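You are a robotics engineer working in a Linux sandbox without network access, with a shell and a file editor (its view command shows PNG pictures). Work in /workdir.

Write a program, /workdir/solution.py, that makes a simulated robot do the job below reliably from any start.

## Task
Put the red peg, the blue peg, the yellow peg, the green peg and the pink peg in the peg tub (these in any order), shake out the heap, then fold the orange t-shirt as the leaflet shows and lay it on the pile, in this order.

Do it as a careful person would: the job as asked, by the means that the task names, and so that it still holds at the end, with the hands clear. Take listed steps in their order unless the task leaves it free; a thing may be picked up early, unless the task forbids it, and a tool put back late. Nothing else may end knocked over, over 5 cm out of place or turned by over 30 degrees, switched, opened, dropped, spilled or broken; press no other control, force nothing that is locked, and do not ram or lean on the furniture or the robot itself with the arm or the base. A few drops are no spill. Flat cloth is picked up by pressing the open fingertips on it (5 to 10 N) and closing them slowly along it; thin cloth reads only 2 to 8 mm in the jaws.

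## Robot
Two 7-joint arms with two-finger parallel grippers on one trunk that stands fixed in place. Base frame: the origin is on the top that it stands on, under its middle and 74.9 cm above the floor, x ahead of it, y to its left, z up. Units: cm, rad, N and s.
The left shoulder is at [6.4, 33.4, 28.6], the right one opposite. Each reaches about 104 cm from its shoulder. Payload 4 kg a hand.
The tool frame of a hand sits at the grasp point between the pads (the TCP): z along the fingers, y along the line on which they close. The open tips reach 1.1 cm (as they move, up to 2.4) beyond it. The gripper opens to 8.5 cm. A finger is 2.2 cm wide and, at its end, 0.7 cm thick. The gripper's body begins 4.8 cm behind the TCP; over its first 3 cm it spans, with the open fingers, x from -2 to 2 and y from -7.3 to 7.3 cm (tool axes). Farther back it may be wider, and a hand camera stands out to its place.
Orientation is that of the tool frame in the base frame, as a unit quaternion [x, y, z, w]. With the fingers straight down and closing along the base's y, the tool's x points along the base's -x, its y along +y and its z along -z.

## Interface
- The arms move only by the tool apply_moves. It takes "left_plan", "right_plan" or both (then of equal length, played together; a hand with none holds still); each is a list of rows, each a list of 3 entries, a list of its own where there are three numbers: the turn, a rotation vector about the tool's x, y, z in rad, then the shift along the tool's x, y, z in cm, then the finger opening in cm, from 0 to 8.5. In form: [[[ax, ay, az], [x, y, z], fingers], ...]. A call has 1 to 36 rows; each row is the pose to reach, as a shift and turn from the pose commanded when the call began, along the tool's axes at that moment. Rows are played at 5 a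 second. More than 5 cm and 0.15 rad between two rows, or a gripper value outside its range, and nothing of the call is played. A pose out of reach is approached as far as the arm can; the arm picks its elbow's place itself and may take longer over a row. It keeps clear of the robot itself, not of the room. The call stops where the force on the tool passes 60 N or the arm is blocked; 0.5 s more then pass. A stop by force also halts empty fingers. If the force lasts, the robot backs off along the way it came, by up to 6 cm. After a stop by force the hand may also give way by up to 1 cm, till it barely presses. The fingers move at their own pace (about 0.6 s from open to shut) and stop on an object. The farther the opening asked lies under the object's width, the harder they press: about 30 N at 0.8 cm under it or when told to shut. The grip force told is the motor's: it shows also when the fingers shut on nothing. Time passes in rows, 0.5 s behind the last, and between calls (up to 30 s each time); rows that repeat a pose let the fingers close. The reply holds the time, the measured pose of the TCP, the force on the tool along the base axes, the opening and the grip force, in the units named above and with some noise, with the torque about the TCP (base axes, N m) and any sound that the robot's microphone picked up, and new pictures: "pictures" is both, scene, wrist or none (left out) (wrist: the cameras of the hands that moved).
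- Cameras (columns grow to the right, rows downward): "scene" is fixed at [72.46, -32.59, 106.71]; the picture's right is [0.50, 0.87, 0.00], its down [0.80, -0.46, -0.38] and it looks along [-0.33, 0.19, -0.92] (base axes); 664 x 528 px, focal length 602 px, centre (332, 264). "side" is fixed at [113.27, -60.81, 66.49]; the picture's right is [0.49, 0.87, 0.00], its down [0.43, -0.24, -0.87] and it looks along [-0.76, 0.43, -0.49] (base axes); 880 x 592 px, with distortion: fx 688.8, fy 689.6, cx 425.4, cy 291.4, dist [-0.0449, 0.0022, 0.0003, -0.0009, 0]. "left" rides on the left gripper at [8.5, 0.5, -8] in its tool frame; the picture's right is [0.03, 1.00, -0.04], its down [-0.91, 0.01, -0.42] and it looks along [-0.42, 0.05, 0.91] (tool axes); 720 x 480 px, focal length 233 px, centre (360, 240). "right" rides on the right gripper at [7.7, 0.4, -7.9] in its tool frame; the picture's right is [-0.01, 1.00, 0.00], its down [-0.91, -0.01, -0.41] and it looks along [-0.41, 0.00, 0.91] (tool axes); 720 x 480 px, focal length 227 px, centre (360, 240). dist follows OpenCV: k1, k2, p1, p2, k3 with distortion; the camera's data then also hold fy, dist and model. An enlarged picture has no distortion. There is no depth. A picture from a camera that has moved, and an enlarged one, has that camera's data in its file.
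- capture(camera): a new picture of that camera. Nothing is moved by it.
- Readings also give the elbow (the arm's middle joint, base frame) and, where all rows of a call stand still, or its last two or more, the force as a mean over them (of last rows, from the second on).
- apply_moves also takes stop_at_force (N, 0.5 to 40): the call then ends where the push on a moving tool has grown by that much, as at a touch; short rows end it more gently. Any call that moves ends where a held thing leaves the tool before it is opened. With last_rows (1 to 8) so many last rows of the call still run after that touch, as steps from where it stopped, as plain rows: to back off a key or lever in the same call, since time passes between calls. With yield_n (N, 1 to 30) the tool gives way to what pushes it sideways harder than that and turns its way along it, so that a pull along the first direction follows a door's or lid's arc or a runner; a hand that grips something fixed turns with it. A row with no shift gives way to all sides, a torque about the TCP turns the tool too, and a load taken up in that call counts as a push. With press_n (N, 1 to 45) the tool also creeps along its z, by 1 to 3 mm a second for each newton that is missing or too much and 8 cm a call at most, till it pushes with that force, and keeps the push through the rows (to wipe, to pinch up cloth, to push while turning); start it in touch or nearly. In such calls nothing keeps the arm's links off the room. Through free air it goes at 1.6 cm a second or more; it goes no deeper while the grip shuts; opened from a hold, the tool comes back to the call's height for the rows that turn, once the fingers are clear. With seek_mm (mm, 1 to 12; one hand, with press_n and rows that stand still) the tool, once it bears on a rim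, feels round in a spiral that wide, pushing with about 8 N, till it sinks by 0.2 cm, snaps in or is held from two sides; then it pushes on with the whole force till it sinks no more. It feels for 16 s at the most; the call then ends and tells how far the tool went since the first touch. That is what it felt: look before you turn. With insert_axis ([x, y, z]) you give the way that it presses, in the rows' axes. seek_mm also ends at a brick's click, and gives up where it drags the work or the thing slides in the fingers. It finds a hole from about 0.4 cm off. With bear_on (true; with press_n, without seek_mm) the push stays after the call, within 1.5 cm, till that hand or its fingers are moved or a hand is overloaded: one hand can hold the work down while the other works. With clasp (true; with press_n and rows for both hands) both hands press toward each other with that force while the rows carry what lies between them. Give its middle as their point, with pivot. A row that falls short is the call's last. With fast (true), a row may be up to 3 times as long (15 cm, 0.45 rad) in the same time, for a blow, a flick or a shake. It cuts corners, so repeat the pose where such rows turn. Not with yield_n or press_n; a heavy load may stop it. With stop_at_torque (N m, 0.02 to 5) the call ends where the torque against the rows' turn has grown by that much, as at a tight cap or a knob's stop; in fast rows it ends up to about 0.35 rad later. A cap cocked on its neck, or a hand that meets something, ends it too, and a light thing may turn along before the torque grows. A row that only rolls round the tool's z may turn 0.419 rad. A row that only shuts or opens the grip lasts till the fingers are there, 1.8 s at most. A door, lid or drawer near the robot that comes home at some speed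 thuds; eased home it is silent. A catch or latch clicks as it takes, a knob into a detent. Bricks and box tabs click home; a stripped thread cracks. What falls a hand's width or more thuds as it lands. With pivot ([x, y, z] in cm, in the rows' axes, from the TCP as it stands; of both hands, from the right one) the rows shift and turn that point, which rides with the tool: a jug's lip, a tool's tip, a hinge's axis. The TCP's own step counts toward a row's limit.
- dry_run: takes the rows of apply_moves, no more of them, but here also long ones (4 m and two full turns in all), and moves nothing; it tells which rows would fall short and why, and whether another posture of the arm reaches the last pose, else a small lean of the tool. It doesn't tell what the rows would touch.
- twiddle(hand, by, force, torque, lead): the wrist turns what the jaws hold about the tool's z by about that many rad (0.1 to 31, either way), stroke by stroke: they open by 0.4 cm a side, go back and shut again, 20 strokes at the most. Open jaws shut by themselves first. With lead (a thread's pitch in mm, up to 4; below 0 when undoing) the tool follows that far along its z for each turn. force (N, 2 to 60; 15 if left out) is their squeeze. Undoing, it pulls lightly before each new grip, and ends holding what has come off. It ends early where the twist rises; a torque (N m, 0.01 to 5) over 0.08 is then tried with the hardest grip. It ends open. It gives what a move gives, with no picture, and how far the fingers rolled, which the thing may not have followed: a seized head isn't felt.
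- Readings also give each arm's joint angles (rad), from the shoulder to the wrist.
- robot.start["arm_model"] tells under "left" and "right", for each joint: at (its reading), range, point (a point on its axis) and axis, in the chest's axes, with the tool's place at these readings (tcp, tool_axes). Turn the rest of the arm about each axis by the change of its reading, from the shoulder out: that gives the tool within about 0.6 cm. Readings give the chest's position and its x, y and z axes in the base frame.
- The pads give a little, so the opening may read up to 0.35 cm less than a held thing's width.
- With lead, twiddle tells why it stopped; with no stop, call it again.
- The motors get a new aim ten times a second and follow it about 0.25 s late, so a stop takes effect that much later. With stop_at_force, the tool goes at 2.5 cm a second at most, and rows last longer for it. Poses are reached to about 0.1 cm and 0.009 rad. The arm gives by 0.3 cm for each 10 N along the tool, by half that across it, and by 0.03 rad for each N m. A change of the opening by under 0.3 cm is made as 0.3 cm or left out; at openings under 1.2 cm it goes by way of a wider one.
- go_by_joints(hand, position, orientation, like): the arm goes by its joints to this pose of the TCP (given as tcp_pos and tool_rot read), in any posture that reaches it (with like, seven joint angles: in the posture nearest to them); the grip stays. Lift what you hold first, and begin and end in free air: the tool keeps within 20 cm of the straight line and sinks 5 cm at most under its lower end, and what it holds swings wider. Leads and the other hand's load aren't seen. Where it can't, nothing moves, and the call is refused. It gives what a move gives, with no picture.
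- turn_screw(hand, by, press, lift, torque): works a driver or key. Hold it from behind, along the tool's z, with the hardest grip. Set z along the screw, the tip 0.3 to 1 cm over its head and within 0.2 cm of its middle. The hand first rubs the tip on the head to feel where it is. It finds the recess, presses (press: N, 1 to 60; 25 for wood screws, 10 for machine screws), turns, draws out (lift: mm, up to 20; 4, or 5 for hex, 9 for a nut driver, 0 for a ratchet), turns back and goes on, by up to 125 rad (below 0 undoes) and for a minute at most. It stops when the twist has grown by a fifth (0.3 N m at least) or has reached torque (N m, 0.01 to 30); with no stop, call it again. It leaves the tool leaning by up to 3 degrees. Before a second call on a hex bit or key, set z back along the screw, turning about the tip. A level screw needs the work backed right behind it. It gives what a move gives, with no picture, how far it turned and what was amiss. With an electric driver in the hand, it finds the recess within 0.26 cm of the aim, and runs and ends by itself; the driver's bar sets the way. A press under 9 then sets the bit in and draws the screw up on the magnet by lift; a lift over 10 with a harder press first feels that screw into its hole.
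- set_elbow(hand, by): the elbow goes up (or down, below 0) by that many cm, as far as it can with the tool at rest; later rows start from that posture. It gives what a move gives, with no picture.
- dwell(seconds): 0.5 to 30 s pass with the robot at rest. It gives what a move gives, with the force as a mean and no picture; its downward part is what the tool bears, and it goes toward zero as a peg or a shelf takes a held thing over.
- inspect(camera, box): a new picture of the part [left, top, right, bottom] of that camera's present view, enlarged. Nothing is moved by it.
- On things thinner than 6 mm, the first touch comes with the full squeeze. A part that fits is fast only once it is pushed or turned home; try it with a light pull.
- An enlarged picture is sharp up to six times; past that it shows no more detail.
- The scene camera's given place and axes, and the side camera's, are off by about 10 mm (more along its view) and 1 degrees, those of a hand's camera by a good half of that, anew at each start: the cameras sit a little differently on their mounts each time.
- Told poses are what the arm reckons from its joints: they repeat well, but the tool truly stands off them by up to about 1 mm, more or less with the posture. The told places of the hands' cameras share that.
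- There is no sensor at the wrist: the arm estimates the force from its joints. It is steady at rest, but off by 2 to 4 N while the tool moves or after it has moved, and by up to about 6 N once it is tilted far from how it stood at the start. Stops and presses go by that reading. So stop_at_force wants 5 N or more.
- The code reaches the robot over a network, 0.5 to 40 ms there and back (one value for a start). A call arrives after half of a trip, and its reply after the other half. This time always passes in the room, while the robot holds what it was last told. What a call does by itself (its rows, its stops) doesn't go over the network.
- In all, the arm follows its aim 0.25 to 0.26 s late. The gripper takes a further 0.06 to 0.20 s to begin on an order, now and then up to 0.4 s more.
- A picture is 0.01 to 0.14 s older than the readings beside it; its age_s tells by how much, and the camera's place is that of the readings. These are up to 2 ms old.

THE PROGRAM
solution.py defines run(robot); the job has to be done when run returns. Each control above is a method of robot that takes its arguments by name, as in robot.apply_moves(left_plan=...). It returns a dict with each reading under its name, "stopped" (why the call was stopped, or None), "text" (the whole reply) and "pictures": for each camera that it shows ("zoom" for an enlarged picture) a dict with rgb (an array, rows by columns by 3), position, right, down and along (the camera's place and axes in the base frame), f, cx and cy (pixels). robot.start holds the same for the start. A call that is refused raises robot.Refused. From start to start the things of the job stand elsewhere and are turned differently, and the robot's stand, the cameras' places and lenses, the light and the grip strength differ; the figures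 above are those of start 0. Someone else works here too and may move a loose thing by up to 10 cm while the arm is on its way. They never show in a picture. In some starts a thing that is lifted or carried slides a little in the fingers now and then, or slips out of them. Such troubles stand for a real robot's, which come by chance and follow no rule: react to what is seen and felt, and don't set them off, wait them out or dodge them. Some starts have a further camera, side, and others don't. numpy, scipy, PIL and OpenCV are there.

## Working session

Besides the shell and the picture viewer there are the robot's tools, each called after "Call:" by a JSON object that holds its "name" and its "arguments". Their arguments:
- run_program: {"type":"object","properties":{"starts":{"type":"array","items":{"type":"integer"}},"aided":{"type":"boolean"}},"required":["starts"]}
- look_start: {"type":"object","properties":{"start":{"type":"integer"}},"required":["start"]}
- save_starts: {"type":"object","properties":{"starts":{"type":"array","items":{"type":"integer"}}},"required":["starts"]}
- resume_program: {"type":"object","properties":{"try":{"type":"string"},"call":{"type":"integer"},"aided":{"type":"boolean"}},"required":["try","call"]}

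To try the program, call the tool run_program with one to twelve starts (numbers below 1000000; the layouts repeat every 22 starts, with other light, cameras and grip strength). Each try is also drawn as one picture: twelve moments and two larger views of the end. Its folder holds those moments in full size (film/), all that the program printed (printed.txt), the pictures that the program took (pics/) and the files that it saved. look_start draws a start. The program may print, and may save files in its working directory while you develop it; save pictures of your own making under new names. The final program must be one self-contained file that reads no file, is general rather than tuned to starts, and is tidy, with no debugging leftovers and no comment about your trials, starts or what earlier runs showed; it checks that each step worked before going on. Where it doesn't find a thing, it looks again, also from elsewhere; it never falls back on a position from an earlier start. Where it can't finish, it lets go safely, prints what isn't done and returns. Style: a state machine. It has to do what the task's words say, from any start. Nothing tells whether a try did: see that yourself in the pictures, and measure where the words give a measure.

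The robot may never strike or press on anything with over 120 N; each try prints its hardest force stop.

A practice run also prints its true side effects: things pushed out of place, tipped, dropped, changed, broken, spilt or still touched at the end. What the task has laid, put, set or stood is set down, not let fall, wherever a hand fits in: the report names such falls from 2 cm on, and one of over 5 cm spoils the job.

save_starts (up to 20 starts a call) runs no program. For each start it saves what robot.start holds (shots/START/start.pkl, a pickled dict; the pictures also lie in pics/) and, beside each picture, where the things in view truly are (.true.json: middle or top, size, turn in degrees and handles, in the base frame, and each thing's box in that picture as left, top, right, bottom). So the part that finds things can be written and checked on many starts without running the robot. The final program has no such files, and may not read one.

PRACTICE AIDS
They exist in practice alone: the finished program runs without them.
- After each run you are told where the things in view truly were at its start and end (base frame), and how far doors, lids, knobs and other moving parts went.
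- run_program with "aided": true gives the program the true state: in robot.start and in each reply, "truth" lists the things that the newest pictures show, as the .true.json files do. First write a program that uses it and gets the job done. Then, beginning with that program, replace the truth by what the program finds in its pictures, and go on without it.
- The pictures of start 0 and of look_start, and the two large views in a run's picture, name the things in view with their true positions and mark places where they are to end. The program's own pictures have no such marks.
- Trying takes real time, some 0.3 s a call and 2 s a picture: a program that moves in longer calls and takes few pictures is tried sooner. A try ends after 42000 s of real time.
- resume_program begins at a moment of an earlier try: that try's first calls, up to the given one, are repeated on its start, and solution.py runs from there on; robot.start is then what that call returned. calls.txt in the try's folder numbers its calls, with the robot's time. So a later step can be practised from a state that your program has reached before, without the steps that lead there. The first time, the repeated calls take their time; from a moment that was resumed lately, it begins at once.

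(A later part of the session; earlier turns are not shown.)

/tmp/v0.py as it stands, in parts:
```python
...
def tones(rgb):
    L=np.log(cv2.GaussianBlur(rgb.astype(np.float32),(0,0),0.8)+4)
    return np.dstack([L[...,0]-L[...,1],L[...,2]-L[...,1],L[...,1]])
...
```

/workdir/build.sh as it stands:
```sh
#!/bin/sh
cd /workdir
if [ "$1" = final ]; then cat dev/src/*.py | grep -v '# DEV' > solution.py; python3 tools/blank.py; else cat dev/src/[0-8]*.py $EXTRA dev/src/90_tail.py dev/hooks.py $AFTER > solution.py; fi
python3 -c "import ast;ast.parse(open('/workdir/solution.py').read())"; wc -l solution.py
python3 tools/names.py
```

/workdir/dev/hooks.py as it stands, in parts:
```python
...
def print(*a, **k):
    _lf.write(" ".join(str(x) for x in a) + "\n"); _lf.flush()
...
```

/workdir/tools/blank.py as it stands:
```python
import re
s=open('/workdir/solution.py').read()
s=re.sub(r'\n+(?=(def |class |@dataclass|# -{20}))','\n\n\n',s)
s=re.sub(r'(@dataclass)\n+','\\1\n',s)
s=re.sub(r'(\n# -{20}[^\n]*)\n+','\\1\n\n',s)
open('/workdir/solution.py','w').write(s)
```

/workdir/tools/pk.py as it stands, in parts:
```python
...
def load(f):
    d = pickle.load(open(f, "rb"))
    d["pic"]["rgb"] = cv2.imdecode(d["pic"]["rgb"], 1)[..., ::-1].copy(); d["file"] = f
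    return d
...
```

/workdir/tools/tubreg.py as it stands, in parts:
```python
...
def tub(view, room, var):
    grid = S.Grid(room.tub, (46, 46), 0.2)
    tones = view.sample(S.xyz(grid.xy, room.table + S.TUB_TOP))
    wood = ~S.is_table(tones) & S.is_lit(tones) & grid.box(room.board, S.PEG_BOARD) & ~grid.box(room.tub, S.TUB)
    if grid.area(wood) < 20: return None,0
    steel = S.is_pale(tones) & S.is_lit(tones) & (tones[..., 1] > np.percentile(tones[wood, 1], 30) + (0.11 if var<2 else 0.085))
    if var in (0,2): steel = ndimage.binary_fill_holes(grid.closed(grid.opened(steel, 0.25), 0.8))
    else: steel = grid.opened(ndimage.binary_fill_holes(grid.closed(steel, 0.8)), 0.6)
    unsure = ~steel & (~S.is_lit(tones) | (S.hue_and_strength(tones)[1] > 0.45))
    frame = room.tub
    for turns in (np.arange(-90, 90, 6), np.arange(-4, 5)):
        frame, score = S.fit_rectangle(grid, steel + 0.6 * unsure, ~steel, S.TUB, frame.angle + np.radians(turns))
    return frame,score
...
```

```bash
cd /workdir && python3 - <<'E'
import pickle,numpy as np
R=pickle.load(open('/tmp/tubreg.pkl','rb'))
for f,st,o in R:
    o=np.array(o)
    if o[2,0]<0.8 or o[2,1]>1.0 or o[3,1]>1.2: print(f[14:],st,np.round(o[[0,2,3]],2).tolist())
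E
sed -i 's/(0.11 if var<2 else 0.085)/(0.11,0.09,0.075,0.06)[var]/; s/if var in (0,2): steel/if True: steel/' tools/tubreg.py; time python3 tools/tubreg.py 27 28 29 30 32 34 35 36 37 43 46 47 51
```

```text
036_start61/p038.pkl stow_peg [[0.86, 1.9, 86.0], [0.86, 1.79, 86.0], [0.86, 1.9, 86.0]]
036_start61/p057.pkl stow_peg [[0.83, 16.08, 28.0], [0.83, 15.99, 28.0], [0.83, 17.36, 30.0]]
036_start61/p060.pkl stow_peg [[0.64, 31.57, 31.0], [0.64, 31.57, 31.0], [0.64, 31.57, 31.0]]
036_start61/p089.pkl stow_peg [[0.8, 10.3, 51.0], [0.82, 10.47, 56.0], [0.82, 10.6, 57.0]]
036_start79/p057.pkl stow_peg [[0.59, 18.76, 2.0], [0.59, 18.76, 2.0], [0.59, 8.64, 85.0]]
036_start79/p063.pkl choose_peg [[0.77, 1.5, 0.0], [0.77, 1.52, 0.0], [0.81, 1.55, 0.0]]
036_start79/p066.pkl choose_peg [[0, 99, 99], [0, 99, 99], [0, 99, 99]]
036_start79/p068.pkl choose_peg [[0, 99, 99], [0, 99, 99], [0, 99, 99]]
037_start102/p060.pkl stow_peg [[0.86, 14.44, 45.0], [0.86, 14.44, 45.0], [0.86, 14.36, 47.0]]
037_start102/p076.pkl stow_peg [[0.77, 15.77, 48.0], [0.77, 15.78, 45.0], [0.77, 12.52, 72.0]]
037_start102/p090.pkl stow_peg [[0.73, 17.16, 80.0], [0.79, 17.47, 19.0], [0.93, 0.22, 1.0]]
043_start124/p087.pkl stow_peg [[0.81, 18.06, 1.0], [0.82, 17.83, 1.0], [0.94, 0.21, 1.0]]
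046_start133/p133.pkl choose_peg [[0.57, 24.9, 64.0], [0.57, 22.98, 64.0], [0.57, 22.98, 64.0]]
046_start133/p136.pkl choose_peg [[0.68, 25.28, 64.0], [0.68, 25.28, 64.0], [0.68, 25.28, 64.0]]
046_start133/p138.pkl choose_peg [[0.57, 23.64, 64.0], [0.57, 23.64, 64.0], [0.57, 23.64, 64.0]]
046_start133/p140.pkl choose_peg [[0.66, 27.2, 64.0], [0.66, 27.2, 64.0], [0.66, 27.2, 64.0]]
047_start146/p095.pkl stow_peg [[0.85, 17.51, 2.0], [0.85, 17.51, 2.0], [0.94, 0.24, 4.0]]
047_start148/p062.pkl stow_peg [[0.71, 1.58, 90.0], [0.76, 1.74, 90.0], [0.91, 0.5, 0.0]]
047_start148/p079.pkl stow_peg [[0.73, 1.62, 90.0], [0.77, 1.79, 87.0], [0.92, 0.22, 0.0]]
047_start148/p099.pkl stow_peg [[0.67, 19.39, 0.0], [0.73, 0.21, 0.0], [0.82, 0.21, 0.0]]
047_start149/p098.pkl stow_peg [[0.8, 0.23, 0.0], [0.8, 0.23, 0.0], [0.81, 0.17, 0.0]]
051_start148/p063.pkl carry_peg [[0.74, 1.78, 88.0], [0.78, 0.39, 1.0], [0.97, 0.39, 1.0]]
051_start148/p065.pkl carry_peg [[0.76, 1.78, 89.0], [0.79, 0.2, 1.0], [0.95, 0.2, 1.0]]
051_start148/p082.pkl carry_peg [[0.71, 18.88, 1.0], [0.71, 18.88, 1.0], [0.94, 0.39, 1.0]]
051_start148/p084.pkl carry_peg [[0.74, 1.84, 88.0], [0.78, 1.84, 89.0], [0.93, 0.3, 1.0]]
051_start148/p117.pkl carry_peg [[0.7, 1.8, 86.0], [0.74, 1.95, 89.0], [0.82, 1.95, 89.0]]
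051_start148/p119.pkl carry_peg [[0.67, 19.07, 1.0], [0.74, 0.13, 1.0], [0.82, 0.2, 1.0]]
051_start36/p078.pkl carry_peg [[0.9, 17.3, 8.0], [0.9, 17.3, 8.0], [0.89, 17.18, 8.0]]
051_start36/p095.pkl carry_peg [[0.86, 18.19, 0.0], [0.86, 18.19, 0.0], [0.85, 17.8, 2.0]]
051_start40/p088.pkl carry_peg [[0.95, 1.01, 2.0], [0.94, 1.01, 2.0], [0.95, 1.15, 1.0]]
choose_peg 0 1057 miss 49 err50/95/max [0.14 0.3  2.16] ang [ 1.  1. 89.] >1.2cm 4 score5 [0.61 0.84]
choose_peg 1 1057 miss 12 err50/95/max [0.15 0.36 2.16] ang [ 1.  1. 89.] >1.2cm 4 score5 [0.74 0.94]
choose_peg 2 1057 miss 9 err50/95/max [0.16 0.4  2.16] ang [ 1.  2. 89.] >1.2cm 4 score5 [0.81 0.94]
choose_peg 3 1057 miss 8 err50/95/max [0.18 0.44 2.1 ] ang [ 1.  2. 89.] >1.2cm 4 score5 [0.82 0.93]
carry_peg 0 67 miss 8 err50/95/max [ 0.23  0.88 18.19] ang [1.  2.1 8. ] >1.2cm 2 score5 [0.69 0.72]
carry_peg 1 67 miss 6 err50/95/max [ 0.23  0.86 18.19] ang [1. 3. 8.] >1.2cm 2 score5 [0.72 0.77]
carry_peg 2 67 miss 4 err50/95/max [ 0.28  0.86 18.19] ang [1. 2. 8.] >1.2cm 2 score5 [0.73 0.79]
carry_peg 3 67 miss 3 err50/95/max [ 0.28  0.86 18.19] ang [1. 2. 8.] >1.2cm 2 score5 [0.76 0.81]
stow_peg 0 705 miss 23 err50/95/max [ 0.26  0.55 18.06] ang [ 1.  2. 90.] >1.2cm 8 score5 [0.73 0.81]
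stow_peg 1 705 miss 15 err50/95/max [ 0.27  0.56 17.83] ang [ 1.  2. 86.] >1.2cm 6 score5 [0.77 0.82]
stow_peg 2 705 miss 14 err50/95/max [ 0.28  0.58 17.83] ang [ 1.  2. 86.] >1.2cm 6 score5 [0.77 0.82]
stow_peg 3 705 miss 12 err50/95/max [ 0.29  0.62 17.83] ang [ 1.  2. 86.] >1.2cm 6 score5 [0.79 0.83]
real	2m52.394s
user	5m22.681s
sys	0m5.206s
```

```bash
cd /workdir && python3 - <<'E'
import sys
sys.path.insert(0,'tools'); from ed import F
with F('25') as f: f.rep("np.percentile(tones[wood, 1], 30) + 0.11)","np.percentile(tones[wood, 1], 30) + 0.08)")
E
cat dev/src/70_fold.py
```

```text
    # ---- folding

    def fold_sides(self):
        """Fold each side over by its hem corner and by its sleeve's seam, so that the sleeve lies back on it."""
        cloth, shirt, frame = self.cloth, self.shirt, self.frame
        self.done("shake out the heap")
        self.visits["lay"] = self.visits["tuck"] = 0
        if not self.again("fold", FOLDINGS + 1):
            return self.give_up
        foot = np.mean([shirt.edge(frame.world((5, 0)), side * frame.left) for side in (1, -1)], 0)
        axis = unit(frame.world(shirt.collar(frame).mean(0)) - foot)
        self.frame = frame = Frame(foot - 5 * axis, float(angle_of(axis)))
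        for k, side in enumerate((1, -1)):
            shirt, inward = self.see_shirt() if k else shirt, -side * frame.left
            sleeve = min(17.0, side * frame.local(shirt.edge(frame.world((33, 0)), -inward))[1] - 1.3)
            seam = Spot(frame.world((33, side * sleeve)), inward, 3.0)
            hem = self.corner_spot(shirt.corners(frame, deg(135))[k], frame.ahead, inward)
            folds = []
            for spot, crease, stroke in ((cloth.level_spot(seam), 8.8, 1.0), (hem, 8.45, 3.2)):
                ahead, left = frame.local(spot.bite)
                folds.append(Fold(spot, frame.world((ahead, 2 * side * crease - left)), 1.5, stroke))
            together, singly = cloth.folders(folds), [cloth.folders([fold]) for fold in folds]
            for _, work in [together] if together[0] < singly[0][0] + singly[1][0] + 10 else singly:
                cloth.fold(work)
        return self.fold_hem

    def fold_hem(self):
        """Check the strip that the sides have left, and fold its hem up to the collar."""
        self.fallback = self.fold_hem
        shirt = self.see_shirt()
        frame, size = shirt.rectangle(self.frame.angle)
        if size[0] < FOLDED[0] + 4:
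            return self.check_packet
        self.measures = dict(length=size[0], width=size[1], out=shirt.sticks_out(frame, size), off=self.frame.local(frame.origin)[1], **{f"w{v}": norm(shirt.edge(frame.world((v - 21, 0)), frame.left) - shirt.edge(frame.world((v - 21, 0)), -frame.left)) for v in (3, 20, 35)})  # DEV
        if self.overhang().max() > 0 and self.again("tuck", 3):
            return self.tuck
        if not (self.good_enough(abs(size[1] - FOLDED[1]) - 2.2, NECK[0] - 2.5 - size[0], shirt.sticks_out(frame, size) - 2.5)
                and self.again("fold the hem", 9)):
            return self.shake_out
        crease, folds = size[0] / 2 - FOLDED[0] - 0.8, []
        for side in (1, -1):
            spot = self.cloth.level_spot(Spot(shirt.rear_corner(frame, side) + 0.9 * frame.ahead, frame.ahead, 3.8, deg(30), 0.1))
            ahead, left = frame.local(spot.bite)
            folds.append(Fold(spot, frame.world((2 * crease - ahead, left)), 2.2, 4.5))
        self.cloth.fold(self.cloth.folders(folds)[1])
        self.frame = frame
        self.laid = frame.world([(-4, 13), (25, 13), (25, -13), (-4, -13)])
        return self.check_packet

    def overhang(self):
        """How much too far each point of the strip's outline lies from its middle line or from its side."""
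        outline, (strip, size) = self.shirt.outline, self.shirt.rectangle(self.frame.angle)
        return np.maximum(np.abs(self.frame.local(outline)[:, 1]) - FOLDED[1] / 2 - 1.6,
                          np.abs(strip.local(outline)[:, 1]) - size[1] / 2 - 1.3)

    def tuck(self):
        """Fold in what still stands out at a side of the strip."""
        frame = self.frame
        ahead, left = frame.local(self.shirt.outline[np.argmax(self.overhang())])
        side = np.sign(left)
        spot = self.cloth.level_spot(Spot(frame.world((ahead, left - 0.8 * side)), -side * frame.left, 3.0))
        target = frame.world((ahead, side * np.clip(17.0 - abs(left), 1.0, 5.5)))
        self.cloth.fold(self.cloth.folders([Fold(spot, target, 2.2, 2.5)])[1])
        return self.fold_hem

    def good_enough(self, *excesses):
        """Whether no measure is over its limit; the last attempt at folding is judged less strictly."""
        return max(excesses) < (0.0 if self.visits["fold"] < FOLDINGS else 1.5)

    def check_packet(self):
        """Check the folded shirt, wherever it lies."""
        self.fallback = self.check_packet
        shirt = self.see_shirt(0.8)
        if self.on_pile().mean() > 0.1:
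            return self.check_pile
        self.cover, self.pile.top = None, PILE_TOP
        self.frame, size = shirt.rectangle(self.frame.angle)
        self.measures = dict(length=size[0], width=size[1], out=shirt.sticks_out(self.frame, size), fill=shirt.area / size.prod())  # DEV
        neat = self.good_enough(*np.abs(size - FOLDED) - 2.2, shirt.sticks_out(self.frame, size) - 1.6)
        if neat and not shirt.face_up:
            return self.fetch_pile if self.again("fetch the pile", 9) else self.give_up
        self.after_pile = self.shake_out
        return self.return_pile

    # ---- the pile

    def on_pile(self):
        """Which of the shirt's points lie over the pile."""
        return (np.abs(self.room.pile.local(self.shirt.points)) < np.divide(PILE, 2)).all(1)

    def see_pile(self):
        """Find the pile, by the t-shirt if that covers it, and the board under it."""
        def under_shirt(view, room, near):
            shirt = Shirt(view, room, Grid(near, (60, 60), 0.25), PILE_TOP + 1.2)
            return shirt.found and Frame(shirt.centre, shirt.rectangle(near.angle - self.cover.angle)[0].angle).placed(self.cover)

        tray = self.pile
        view = self.see_tray(tray, under_shirt if self.cover else find_pile)
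        tray.board = tray.frame.seen(find_pile_board(view, self.room, tray.frame.placed(tray.board), tray.top))
        return tray.frame

    def closed_end(self, side):
        """The spots at which the hands take the folded shirt."""
        return {hand: Spot(self.shirt.rear_corner(self.frame, SIDE[hand] * side) + self.frame.ahead, self.frame.ahead,
                           5.5, deg(15), 0.1, deg(12), 0.62) for hand in HANDS}

    def carry(self, spots, pile):
        """The ways of the hands that lift the folded shirt by its closed end and lay it on a pile, turned over."""
        left, right = (spots[hand].bite for hand in HANDS)
        middle, angle, span, ahead = (left + right) / 2, float(angle_of(left - right)), norm(left - right), self.frame.ahead
        side, table = -np.sign(across(ahead) @ (left - right)), self.room.table
        stops = [(xyz(middle + v * ahead, table + z), angle, span) for v, z in ((0, 0), (4.5, 8), (13, 19), (14, 30))]
        shorter, aside = FOLDED[0] - np.ptp(self.shirt.outline @ ahead), -self.frame.local(middle)[1]
        slant = 0.5 * wrap(self.frame.angle + math.pi / 2 - angle, math.pi)
        lane = Frame(pile.world((shorter / 2 + 0.2, aside + 8 * slant)), pile.angle + slant)
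        stops += [(xyz(lane.world((v, 0)), table + PILE_TOP + z), lane.angle + side * math.pi / 2, span - 0.2) for v, z in LAY_ON_PILE]
        (lifted, *_), (arrived, final, _) = stops[3:5]
        if lifted[0] + arrived[0] < 50:
            stops.insert(4, (np.r_[27.0, (lifted + arrived)[1:] / 2], np.mean(uncrossed(np.r_[angle, final])), span))
        ways = self.cloth.abreast(*stops)
        for left, right in zip(*ways.values()):
            for way in (left, right):
                way.jaws, way.slack, way.rigid = angle_of(left.at - right.at) + math.pi / 2, deg(15), 25.0
                way.cant, way.lean = deg(16 if way.at[2] < table + PILE_TOP + 2 else 48), np.zeros(2)
        return ways

    def carrying(self, pile):
        """The cost of laying the folded shirt on the pile in that frame, and the hands' side there."""
        choices = []
        with self.room.as_if(pile=pile):
            for side in (1, -1):
                spots = self.closed_end(-side)
                _, worst, total = self.arms.plan({hand: [self.cloth.over_spot(spots[hand], 0.0), *path]
                                                  for hand, path in self.carry(spots, pile).items()}, from_here=False)
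                choices.append((worst + 0.3 * total, side))
        return min(choices)

    def fetch_pile(self):
        """Slide the pile to where both hands can lay the shirt on it, if they can't where it stands."""
        pile = self.see_pile()
        stands = sorted(((cost + self.carrying(stand)[0] + 8 * sum(stand.near(tried) for tried in self.stands_tried), stand)
                         for cost, stand, _ in self.layout.pile_stands(7, walk(self.shirt.outline, 5.0)[0])),
                        key=lambda stand: stand[0])
        least, stand = np.inf, pile
        for cost, other in stands:
            if cost < least and not other.near(pile):
                cost += 1.5 * self.pile.plan(other)[0]
            if cost < least:
                least, stand = cost, other
        self.stands_tried.append(stand)
        if not stand.near(pile):
            self.pile.slide(stand)
            if not self.see_pile().near(stand, 2.5, deg(8)):
                return self.check_packet
        return self.lay_on_pile

    def lay_on_pile(self):
        """Lift the folded shirt by its closed end and lay it down the other way, so that it is turned over."""
        cloth, pile = self.cloth, self.room.pile
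        self.frame = self.see_shirt(0.8).rectangle(self.frame.angle)[0]
        spots = self.closed_end(-self.carrying(pile)[1])
        ways = self.carry(spots, pile)
        cloth.pinch(spots, ways, 15.0)
        self.laid = pile.corners((32, 28))
        carry, lay = ({hand: path[part] for hand, path in ways.items()} for part in np.s_[:-5, -5:])
        self.arms.go(carry, lay, pace=(3.0, 0.12), hold=2)
        cloth.check_held(HANDS)
        cloth.lay(lay, 4.5, GENTLE)
        self.stands_tried, self.visits["straighten"] = [], 0
        return self.check_pile

    def check_pile(self):
        """Check that the shirt lies neatly on the pile, with its edges on the pile's and its collar on top, in the middle.

        The leaflet's limits hold at first; they widen to the task's as the attempts are used up.
        """
        pile, shirt = self.room.pile, self.see_shirt(PILE_TOP + 1.2)
        frame, size = shirt.rectangle(pile.angle)
        self.cover, self.pile.top = Frame(shirt.centre, frame.angle).seen(pile), FULL_PILE_TOP - 1
        off_edges = np.abs(pile.local(frame.corners(size)) - pile.local(pile.corners(PILE))).max()
        off_middle = abs(shirt.neckline(frame)[:, 1].mean())
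        self.measures = dict(collar=off_middle, length=size[0], width=size[1], dv=pile.local(frame.origin)[0], du=pile.local(frame.origin)[1], turn=math.degrees(frame.angle - pile.angle), edges=off_edges, out=shirt.sticks_out(frame, size), pull=self.collar_pull()[0], nu=shirt.neckline(pile)[:, 1].mean(), nv=shirt.neckline(pile)[:, 0].mean())  # DEV
        excess = max(*np.abs(size - FOLDED - (0.3, 0.0)) - 1.7, off_edges - 1.95, shirt.sticks_out(frame, size) - 1.05)
        square = shirt.area > 0.81 * shirt.grid.rectangle(shirt.mask)[1].prod()
        neat = shirt.face_up and square and excess < np.interp(self.visits["fold"], (1, FOLDINGS - 1), (0.0, 0.45))
        may_refold = self.visits["fold"] < FOLDINGS
        mendable = shirt.face_up and off_edges < 5 and 0.7 < self.collar_pull()[0] < (4.5 if may_refold else 7.0)
        if mendable and not (neat and off_middle < 1.85) and self.again("straighten", 3):
            return self.straighten
        if neat and off_middle < 2.3:
            self.done("fold the t-shirt", "lay it neatly on the pile")
        elif may_refold and self.again("take back", 6):
            return self.take_back
        self.after_pile = self.return_board
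        return self.return_pile

    def collar_pull(self):
        """How far a tip of the collar wants to be pulled outward or ahead, on which side, and its shift on the pile."""
        shifts = COLLAR_ON_PILE - self.shirt.neckline(self.room.pile)
        return max((norm(over(shift * (1, side))), side, shift) for side, shift in zip((1, -1), shifts))

    def straighten(self):
        """Draw the shirt's upper half into line by one shoulder, and draw out the crease that this leaves by the other."""
        _, side, shift = self.collar_pull()
        self.pull_shoulder(side, np.array([max(shift[0], -0.8), 0.85 * shift[1]]))
        if abs(shift[1]) > 2:
            short = (COLLAR_ON_PILE - self.see_shirt(PILE_TOP + 1.2).neckline(self.room.pile))[int(side > 0), 0]
            self.pull_shoulder(-side, np.array([np.clip(short + 0.7, 0.3, 0.35 * abs(shift[1])), 0.0]))
        return self.check_pile

    def pull_shoulder(self, side, shift):
        cloth, pile = self.cloth, self.room.pile
        left, right = pile.world(self.shirt.neckline(pile))
        neck = Frame((left + right) / 2, angle_of(left - right) - math.pi / 2)
        spot = Spot(self.shirt.nearest(neck.world((-0.9, 6.6 * side))) - 0.9 * neck.ahead, -neck.ahead, 3.0, deg(30))
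        start, level = pile.local(spot.bite), self.room.table + PILE_TOP
        ways = [Way(xyz(pile.world(start + share * shift + (ahead, 0)), level + height), 0.0, neck.angle,
                    deg(45), deg(56), deg(48), rigid=5.0)
                for share, ahead, height in ((0.2, -0.3, 4.5), (1.1, -0.3, 4.5), (1, 0, 1), (1, 2.5, 1))]
        hand = min(HANDS, key=lambda h: self.arms.cost({h: [cloth.over_spot(spot, 0.0), *ways]}))
        cloth.pinch({hand: spot}, {hand: ways}, 15.0)
        cloth.lay({hand: ways}, 3.0, (1.5, 0.1))

    def take_back(self):
        """Lift the shirt off the pile and put it down where it was folded, to begin anew."""
        arms, cloth, room = self.arms, self.cloth, self.room
        points = self.shirt.points[self.shirt.grid.depth(self.shirt.mask)[self.shirt.mask] > 3]
        spot = Spot(points[np.argmin(norm(points - room.pile.origin))], room.pile.ahead, 5.0, thickness=0.2)
        spot = cloth.level_spot(spot, self.shirt.centre)
        ways = [Way(xyz(xy, room.table + z)) for xy, z in ((spot.at, 42), (self.frame.origin, 42), (self.frame.origin, 6))]
        hand = min(HANDS, key=lambda h: arms.cost({h: [cloth.over_spot(spot, 0.0), *ways]}))
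        cloth.pinch({hand: spot}, {hand: ways}, 18.0)
        self.laid = self.frame.corners((36, 36))
        arms.go({hand: ways})
        cloth.check_held([hand])
        cloth.let_go([hand], 5.5)
        return self.check_packet

    def return_pile(self):
        self.fallback = self.return_pile
        return self.put_back(self.pile, self.see_pile, self.after_pile)

    def return_board(self):
        self.fallback = self.return_board
        return self.put_back(self.board, self.see_board, self.stop)

    def put_back(self, tray, see, then):
        """Slide a board back to where it stood, and see that it stands there."""
        step = f"put the {tray.name} back in its place"
        if tray.home and self.again(step, 5):
            see()
            if not tray.is_home(min(2.0 + 0.5 * self.visits[step], 3.5)):
                tray.slide_home()
                return self.fallback
        elif not tray.is_home(3.5):
            self.undone.append(step)
        self.visits[step], self.fallback = 0, then
        return then
```

```bash
cd /workdir && ./build.sh final && diff bak/final43.py solution.py
```

```text
2385 solution.py
undefined spot pt 680
991c991
<     steel = is_pale(tones) & is_lit(tones) & (tones[..., 1] > np.percentile(tones[wood, 1], 30) + 0.11)
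---
>     steel = is_pale(tones) & is_lit(tones) & (tones[..., 1] > np.percentile(tones[wood, 1], 30) + 0.08)
1662a1663
> OVER_RIM = TUB_TOP + 1.5
1878c1879
<         self.peg_in_hand = (peg.frame.origin - pose[:2]) @ along(pose[3]), pose[4:6] @ along(pose[3])
---
>         self.peg_in_hand = hand, (peg.frame.origin - pose[:2]) @ along(pose[3]), pose[4:6] @ along(pose[3])
1880c1881
<         return self.stow_peg
---
>         return self.carry_peg
1883,1886c1884,1888
<         """The way of a hand that holds a peg over the next free slot of the tub."""
<         room, slot = self.room, TUB_SLOTS[min(self.stowed, 4)][0]
<         return Way(xyz(room.tub.world((slot, 0)) - offset, room.table + height), 0.6, room.tub.angle,
<                    pitch=pitch, tilt=0.0, cant=deg(16))
---
>         """The way of a hand that took a peg at that pitch and holds it over the next free slot of the tub."""
>         room, slot, kept = self.room, TUB_SLOTS[min(self.stowed, 4)][0], float(np.clip(pitch, -deg(28), deg(28)))
>         dip = PEG_LENGTH / 2 * math.sin(abs(pitch - kept))
>         return Way(xyz(room.tub.world((slot, 0)) - offset, room.table + height + dip), 0.6, room.tub.angle,
>                    pitch=kept, tilt=0.0, cant=deg(16))
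1888,1889c1890,1891
<     def stow_peg(self):
<         """Lower the peg, as level as it lay, into the next free slot of the tub."""
---
>     def carry_peg(self):
>         """Bring the peg just over the tub's rim; if the tub is not where it was, look for it from higher up."""
1891,1896c1893,1898
<         hand = min(HANDS, key=arms.grip.get)
<         layer, (ahead, pitch) = TUB_SLOTS[min(self.stowed, 4)][1], self.peg_in_hand
<         kept = float(np.clip(pitch, -deg(28), deg(28)))
<         way = partial(self.in_tub, pitch=kept)
<         for _ in range(3):
<             arms.travel({hand: way(12.0)}, 9.0, {hand: [way(TUB_FLOOR + 1)]})
---
>         hand, _, pitch = self.peg_in_hand
>         way = partial(self.in_tub, pitch=pitch)
>         inward, onward = unit((way(0.0).at - arms.tip(hand))[:2]), {hand: [way(TUB_FLOOR + 1)]}
>         arms.travel({hand: replace(way(9.0, 10 * inward), slack=deg(15), tilt=deg(14))}, 9.0, onward)
>         arms.go({hand: [way(OVER_RIM, 6 * inward), way(OVER_RIM)]}, onward)
>         for attempt in range(3):
1898c1900,1901
<             if not (tub and 1.5 < norm(tub.origin - room.tub.origin) < 12):
---
>             moved = norm(tub.origin - room.tub.origin) if tub else np.inf
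>             if moved < 1.5 or attempt and moved > 12:
1900,1901c1903,1906
<             room.tub = tub
<             room.update()
---
>             if attempt:
>                 room.tub = tub
>                 room.update()
>             arms.travel({hand: way(12.0)}, 9.0, onward)
1904,1909c1909,1915
<         offset = ahead * along(arms.pose(hand)[3])
<         lowest = way(TUB_FLOOR + 0.5 + max(layer, PEG_LENGTH / 2 * math.sin(abs(pitch - kept))), offset)
<         arms.go({hand: [way(TUB_TOP + 1.5, offset)]}, {hand: [lowest]})
<         arms.go({hand: [lowest]}, pace=(0.4, 0.1), stop_at_force=7)
<         arms.nudge({hand: 0.1 * UP}, grip=2.7)
<         arms.go({hand: [replace(way(8.0, offset), grip=2.7)]})
---
>         return self.stow_peg
> 
>     def stow_peg(self):
>         """Lower the peg, as level as it lay, into the next free slot of the tub."""
>         arms, (hand, ahead, pitch) = self.arms, self.peg_in_hand
>         offset, layer = ahead * along(arms.pose(hand)[3]), TUB_SLOTS[min(self.stowed, 4)][1]
>         above, lowest, clear = (self.in_tub(height, offset, pitch) for height in (OVER_RIM, TUB_FLOOR + 0.5 + layer, 8.0))
1911a1918,1921
>         arms.go({hand: [above]}, {hand: [lowest]})
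>         arms.go({hand: [lowest]}, pace=(0.4, 0.1), stop_at_force=7)
>         arms.nudge({hand: 0.1 * UP}, grip=2.7)
>         arms.go({hand: [replace(clear, grip=2.7)]})
2135c2145
<             for spot, crease, stroke in ((cloth.level_spot(seam), 9.0, 1.0), (hem, 8.45, 3.2)):
---
>             for spot, crease, stroke in ((cloth.level_spot(seam), 8.8, 1.0), (hem, 8.45, 3.2)):
2287c2297,2300
<         """Check that the shirt lies neatly on the pile, with its edges on the pile's and its collar on top, in the middle."""
---
>         """Check that the shirt lies neatly on the pile, with its edges on the pile's and its collar on top, in the middle.
> 
>         The leaflet's limits hold at first; they widen to the task's as the attempts are used up.
>         """
2292a2306,2308
>         excess = max(*np.abs(size - FOLDED - (0.3, 0.0)) - 1.7, off_edges - 1.95, shirt.sticks_out(frame, size) - 1.05)
>         square = shirt.area > 0.81 * shirt.grid.rectangle(shirt.mask)[1].prod()
>         neat = shirt.face_up and square and excess < np.interp(self.visits["fold"], (1, FOLDINGS - 1), (0.0, 0.45))
2295c2311
<         if mendable and (off_edges > 2.05 or off_middle > 1.85) and self.again("straighten", 3):
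---
>         if mendable and not (neat and off_middle < 1.85) and self.again("straighten", 3):
2297,2298c2313
<         square = shirt.sticks_out(frame, size) < 1.5 and shirt.area > 0.81 * shirt.grid.rectangle(shirt.mask)[1].prod()
<         if square and shirt.face_up and np.abs(size - FOLDED - 0.2).max() < 2.2 and off_edges < 2.4 and off_middle < 2.3:
---
>         if neat and off_middle < 2.3:
```

```bash
cd /workdir && cp -r dev/src bak/src44 && cp solution.py bak/final44.py && ls dev runs | grep -v '^0[0-9][0-9]_' | tr '\n' ' '; ls runs | grep -E 'start(16|38|60|82|104|126|148|170)$'; sed -n 1,102p dev/src/00_head.py; sed -n 1,110p dev/src/10_arms.py
```

```text
dev: aid1.py base0.py bed.py cap.py cap2.py cap3.py e1.py e10.py e11.py e12.py e13.py e14.py e15.py e16.py e17.py e18.py e19.py e2.py e20.py e3.py e4.py e5.py e6.py e7.py e8.py e8b.py e9.py hang.py hooks.py rooms src style.py upto_pegs.py  runs: 023_start16
036_start82
047_start148
049_start170
051_start148
"""Put the pegs in their tub, shake out the orange t-shirt, fold it and lay it on the pile.

Lengths are in cm and angles in rad, in the robot's base frame. Job, at the end of the
file, is the state machine; Arms plans and plays its moves; Room and Shirt hold what the
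pictures show.
"""
import itertools
import math
from contextlib import contextmanager
from dataclasses import dataclass, field, replace
from functools import partial

import cv2
import numpy as np
from scipy import ndimage
from scipy.optimize import least_squares
from scipy.spatial import cKDTree
from scipy.spatial.transform import Rotation

HANDS = ("left", "right")
SIDE = {"left": 1, "right": -1}
OTHER = {"left": "right", "right": "left"}
UP = np.array([0.0, 0.0, 1.0])
deg = math.radians


class Trouble(Exception):
    """A step did not go as planned."""


def norm(v):
    return np.linalg.norm(v, axis=-1)


def unit(v):
    v = np.asarray(v, float)
    return v / np.maximum(norm(v), 1e-9)[..., None]


def along(angle):
    return np.stack([np.cos(angle), np.sin(angle)], -1)


def angle_of(v):
    v = np.asarray(v, float)
    return np.arctan2(v[..., 1], v[..., 0])


def across(v):
    """The level direction a quarter turn to the left of v."""
    v = np.asarray(v, float)
    return np.stack([-v[..., 1], v[..., 0]], -1)


def wrap(angle, period=2 * math.pi):
    return (angle + period / 2) % period - period / 2


def over(value, limit=0.0):
    return np.maximum(value - limit, 0.0)


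def xyz(xy, z):
    xy = np.asarray(xy, float)[..., :2]
    return np.concatenate([xy, np.broadcast_to(z, xy.shape[:-1])[..., None]], -1)


@dataclass
class Frame:
    """A place on the table with a direction; local points are (ahead, to the left)."""
    origin: np.ndarray
    angle: float

    @property
    def ahead(self):
        return along(self.angle)

    @property
    def left(self):
        return across(self.ahead)

    def world(self, local):
        return self.origin + np.asarray(local, float) @ np.array([self.ahead, self.left])

    def local(self, world):
        return (np.asarray(world, float) - self.origin) @ np.array([self.ahead, self.left]).T

    def seen(self, other):
        """Another frame in local terms."""
        return Frame(self.local(other.origin), wrap(other.angle - self.angle))

    def placed(self, local):
        """The frame that a local one stands for."""
        return Frame(self.world(local.origin), self.angle + local.angle)

    def near(self, other, distance=1.5, turn=deg(5)):
        return norm(self.origin - other.origin) < distance and abs(wrap(self.angle - other.angle)) < turn

    def corners(self, size):
        return self.world(np.array([[1, 1], [1, -1], [-1, -1], [-1, 1]]) * np.asarray(size) / 2)


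# ---------------------------------------------------------------- the arms

SHOULDER = {hand: np.array([6.0, 33.0 * SIDE[hand], 28.6]) for hand in HANDS}
REST = {hand: np.array([42.0, 44.0 * SIDE[hand], 36.0]) for hand in HANDS}
UPPER_ARM, FOREARM, WRIST_TO_TCP = 42.1, 31.4, 31.0
UNDOABLE = 30.0

# The longest step and turn of a row; the last of these needs fast rows.
GENTLE, STEADY, BRISK = (2.5, 0.12), (4.2, 0.13), (9.0, 0.3)

# How far each ball of the hand and of the arm may stand off its place, as the arm picks its elbow's place itself.
SWAY = np.array([0, 0, 0, 0.5, 1.0] + [0] * 8 + [1.5, 2.5, 3.2, 3.5, 3.2, 2.5, 1.5])


def hand_balls(grip):
    """Balls (x, y, z, radius) that enclose the hand, in its tool frame; the first five lie on its axis."""
    finger, knuckle = grip / 2 + 0.4, 3.0 + grip / 4
    return np.array([(0, 0, -3, 1.5), (0, 0, -11, 4.5), (0, 0, -17, 4.2), (0, 0, -24, 4.5), (0, 0, -31, 5.2),
                     (0, finger, -1, 1.0), (0, -finger, -1, 1.0), (0, knuckle, -5.5, 2.3), (0, -knuckle, -5.5, 2.3),
                     (8.5, 0, -8.5, 2.6), (-3.9, 0, -11, 2.3), (6, 2.3, -17.5, 3), (6, -2.3, -17.5, 3)], float)


def tip_offset(axes, grip):
    """From the TCP to the point between the fingertips that is level with their lowest edge."""
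    beyond = np.sqrt(5.715 ** 2 - (np.asarray(grip) / 2 - 0.55) ** 2) - 3.27
    lower = np.abs(axes[..., 2, 1]) * (0.6 + np.asarray(grip) / 2)
    return axes[..., 2] * beyond[..., None] - axes[..., 0] * np.clip(5 * axes[..., 2:, 0], -1, 1) - lower[..., None] * UP


def tool_axes(heading, lean):
    """The camera's side faces `heading`; then the fingertips swing out from straight down by `lean`."""
    turn = Rotation.from_rotvec(xyz(-across(lean), 0.0)) * Rotation.from_rotvec(np.asarray(heading)[..., None] * UP)
    return turn.as_matrix() * [1, -1, -1]


def tool_of(poses):
    """The TCP and tool axes of poses, which are (fingertip x, y, z, heading, lean x, lean y, grip)."""
    axes = tool_axes(poses[..., 3], poses[..., 4:6])
    return poses[..., :3] - tip_offset(axes, poses[..., 6]), axes


def azimuth(hand, point):
    return angle_of(np.asarray(point)[..., :2] - SHOULDER[hand][:2])


def raised_elbow(hand, wrist):
    """The centre of the circle that the elbow can swing round, and the elbow at its highest."""
    span = np.clip(norm(wrist - SHOULDER[hand]), 12.0, UPPER_ARM + FOREARM - 0.05)[..., None]
    line = unit(wrist - SHOULDER[hand])
    foot = (UPPER_ARM ** 2 - FOREARM ** 2 + span ** 2) / (2 * span)
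    centre = SHOULDER[hand] + foot * line
    return centre, centre + np.sqrt(UPPER_ARM ** 2 - foot ** 2) * unit(UP - line * line[..., 2:])


def strain(hand, points):
    """A quick measure of how awkward places are for a hand's fingertips."""
    radius = norm(points[..., :2] - SHOULDER[hand][:2])
    upright, leaning = (np.sqrt(over(72.0 ** 2 - (points[..., 2] + 33.4 * math.cos(lean) - 28.6) ** 2))
                        + 33.4 * math.sin(lean) for lean in (deg(10), deg(60)))
    far = 2.0 * (over(radius, upright) / (leaning - upright)) ** 2 + 3.0 * over(radius, leaning - 1)
    near = (over(28.0, radius) / 8) ** 3 + (over(17.0, norm(points[..., :2])) / 4) ** 2
    return far + near + over(15.0, norm(points[..., :2] - SHOULDER[OTHER[hand]][:2]))


def pair_strain(left, right):
    """The same for both hands, with the cost of arms that come close or cross."""
    gaps = []
    for hand, own, other in (("left", left, right), ("right", right, left)):
        arm, offset = own[..., :2] - SHOULDER[hand][:2], other[..., :2] - SHOULDER[hand][:2]
        beside = -SIDE[hand] * (across(unit(arm)) * offset).sum(-1)
        gaps.append(np.where((unit(arm) * offset).sum(-1) < norm(arm), beside, norm(offset - arm)))
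    return strain("left", left) + strain("right", right) + (over(11.0, np.minimum(*gaps)) / 7) ** 2


@dataclass
class Way:
    """A point of a path for the fingertips; the planner picks how the hand is turned there."""
    at: np.ndarray
    grip: float = 0.0
    jaws: float = None          # if given, the jaws close level, along this direction
    slack: float = 0.0          # or up to this far off it
    tilt: float = deg(50)       # and the hand tilts about that line by no more than this
    cant: float = 0.0           # how far the jaws may be out of level
    pitch: float = 0.0          # the tilt about the jaws' line from which `tilt` counts
    scoop: np.ndarray = 0.0     # the lean from which `cant` counts
    lean: np.ndarray = None     # if given, the lean that would be best
    beside: tuple = None        # if given, the frame, size and height of a thing that stands close by
    turn: float = 0.0           # how far what is held has turned since the last point
    rigid: float = 0.0          # how much it matters that the hand neither twists nor pitches against what it holds
    sees: np.ndarray = None     # if given, `at` is a place for the camera, which has to see these points


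class Stances:
    """Poses of a hand, with the room they need and their cost; with `most`, only so many of the cheapest."""

    def __init__(self, hand, poses, cost, room, most=None):
        tcp, axes = tool_of(poses)
        shoulder, wrist = SHOULDER[hand], tcp - WRIST_TO_TCP * axes[..., 2]
        elbow = raised_elbow(hand, wrist)[1]
        on_hand = hand_balls(poses[:, 6].max())
        on_arm = [wrist + f * (elbow - wrist) for f in (0.25, 0.5, 0.75, 1.0)]
        sunk = raised_elbow(hand, wrist + unit(wrist - shoulder))[1]
        on_arm += [sunk + f * (shoulder - sunk) for f in (0.2, 0.4, 0.6)]
        balls = np.concatenate([tcp[:, None] + on_hand[:, :3] @ axes.transpose(0, 2, 1), np.stack(on_arm, 1)], 1)
        self.radii = np.array([*on_hand[:, 3], 4.6, 4.6, 4.8, 6.0, 5.0, 5.0, 5.0])
        cost = cost + self._joint_cost(shoulder, elbow, wrist, axes) + 0.5 * norm(poses[:, 4:6])
        keep = cost < cost.min() + (25 if most else np.inf)
        cost, poses, balls = cost[keep], poses[keep], balls[keep]
        bulky = self.radii > 2
        columns = np.min([np.hypot(norm(balls[:, :13, :2] - s[:2]), over(balls[:, :13, 2], 33.0)) - 2.5 * (s is not shoulder)
```

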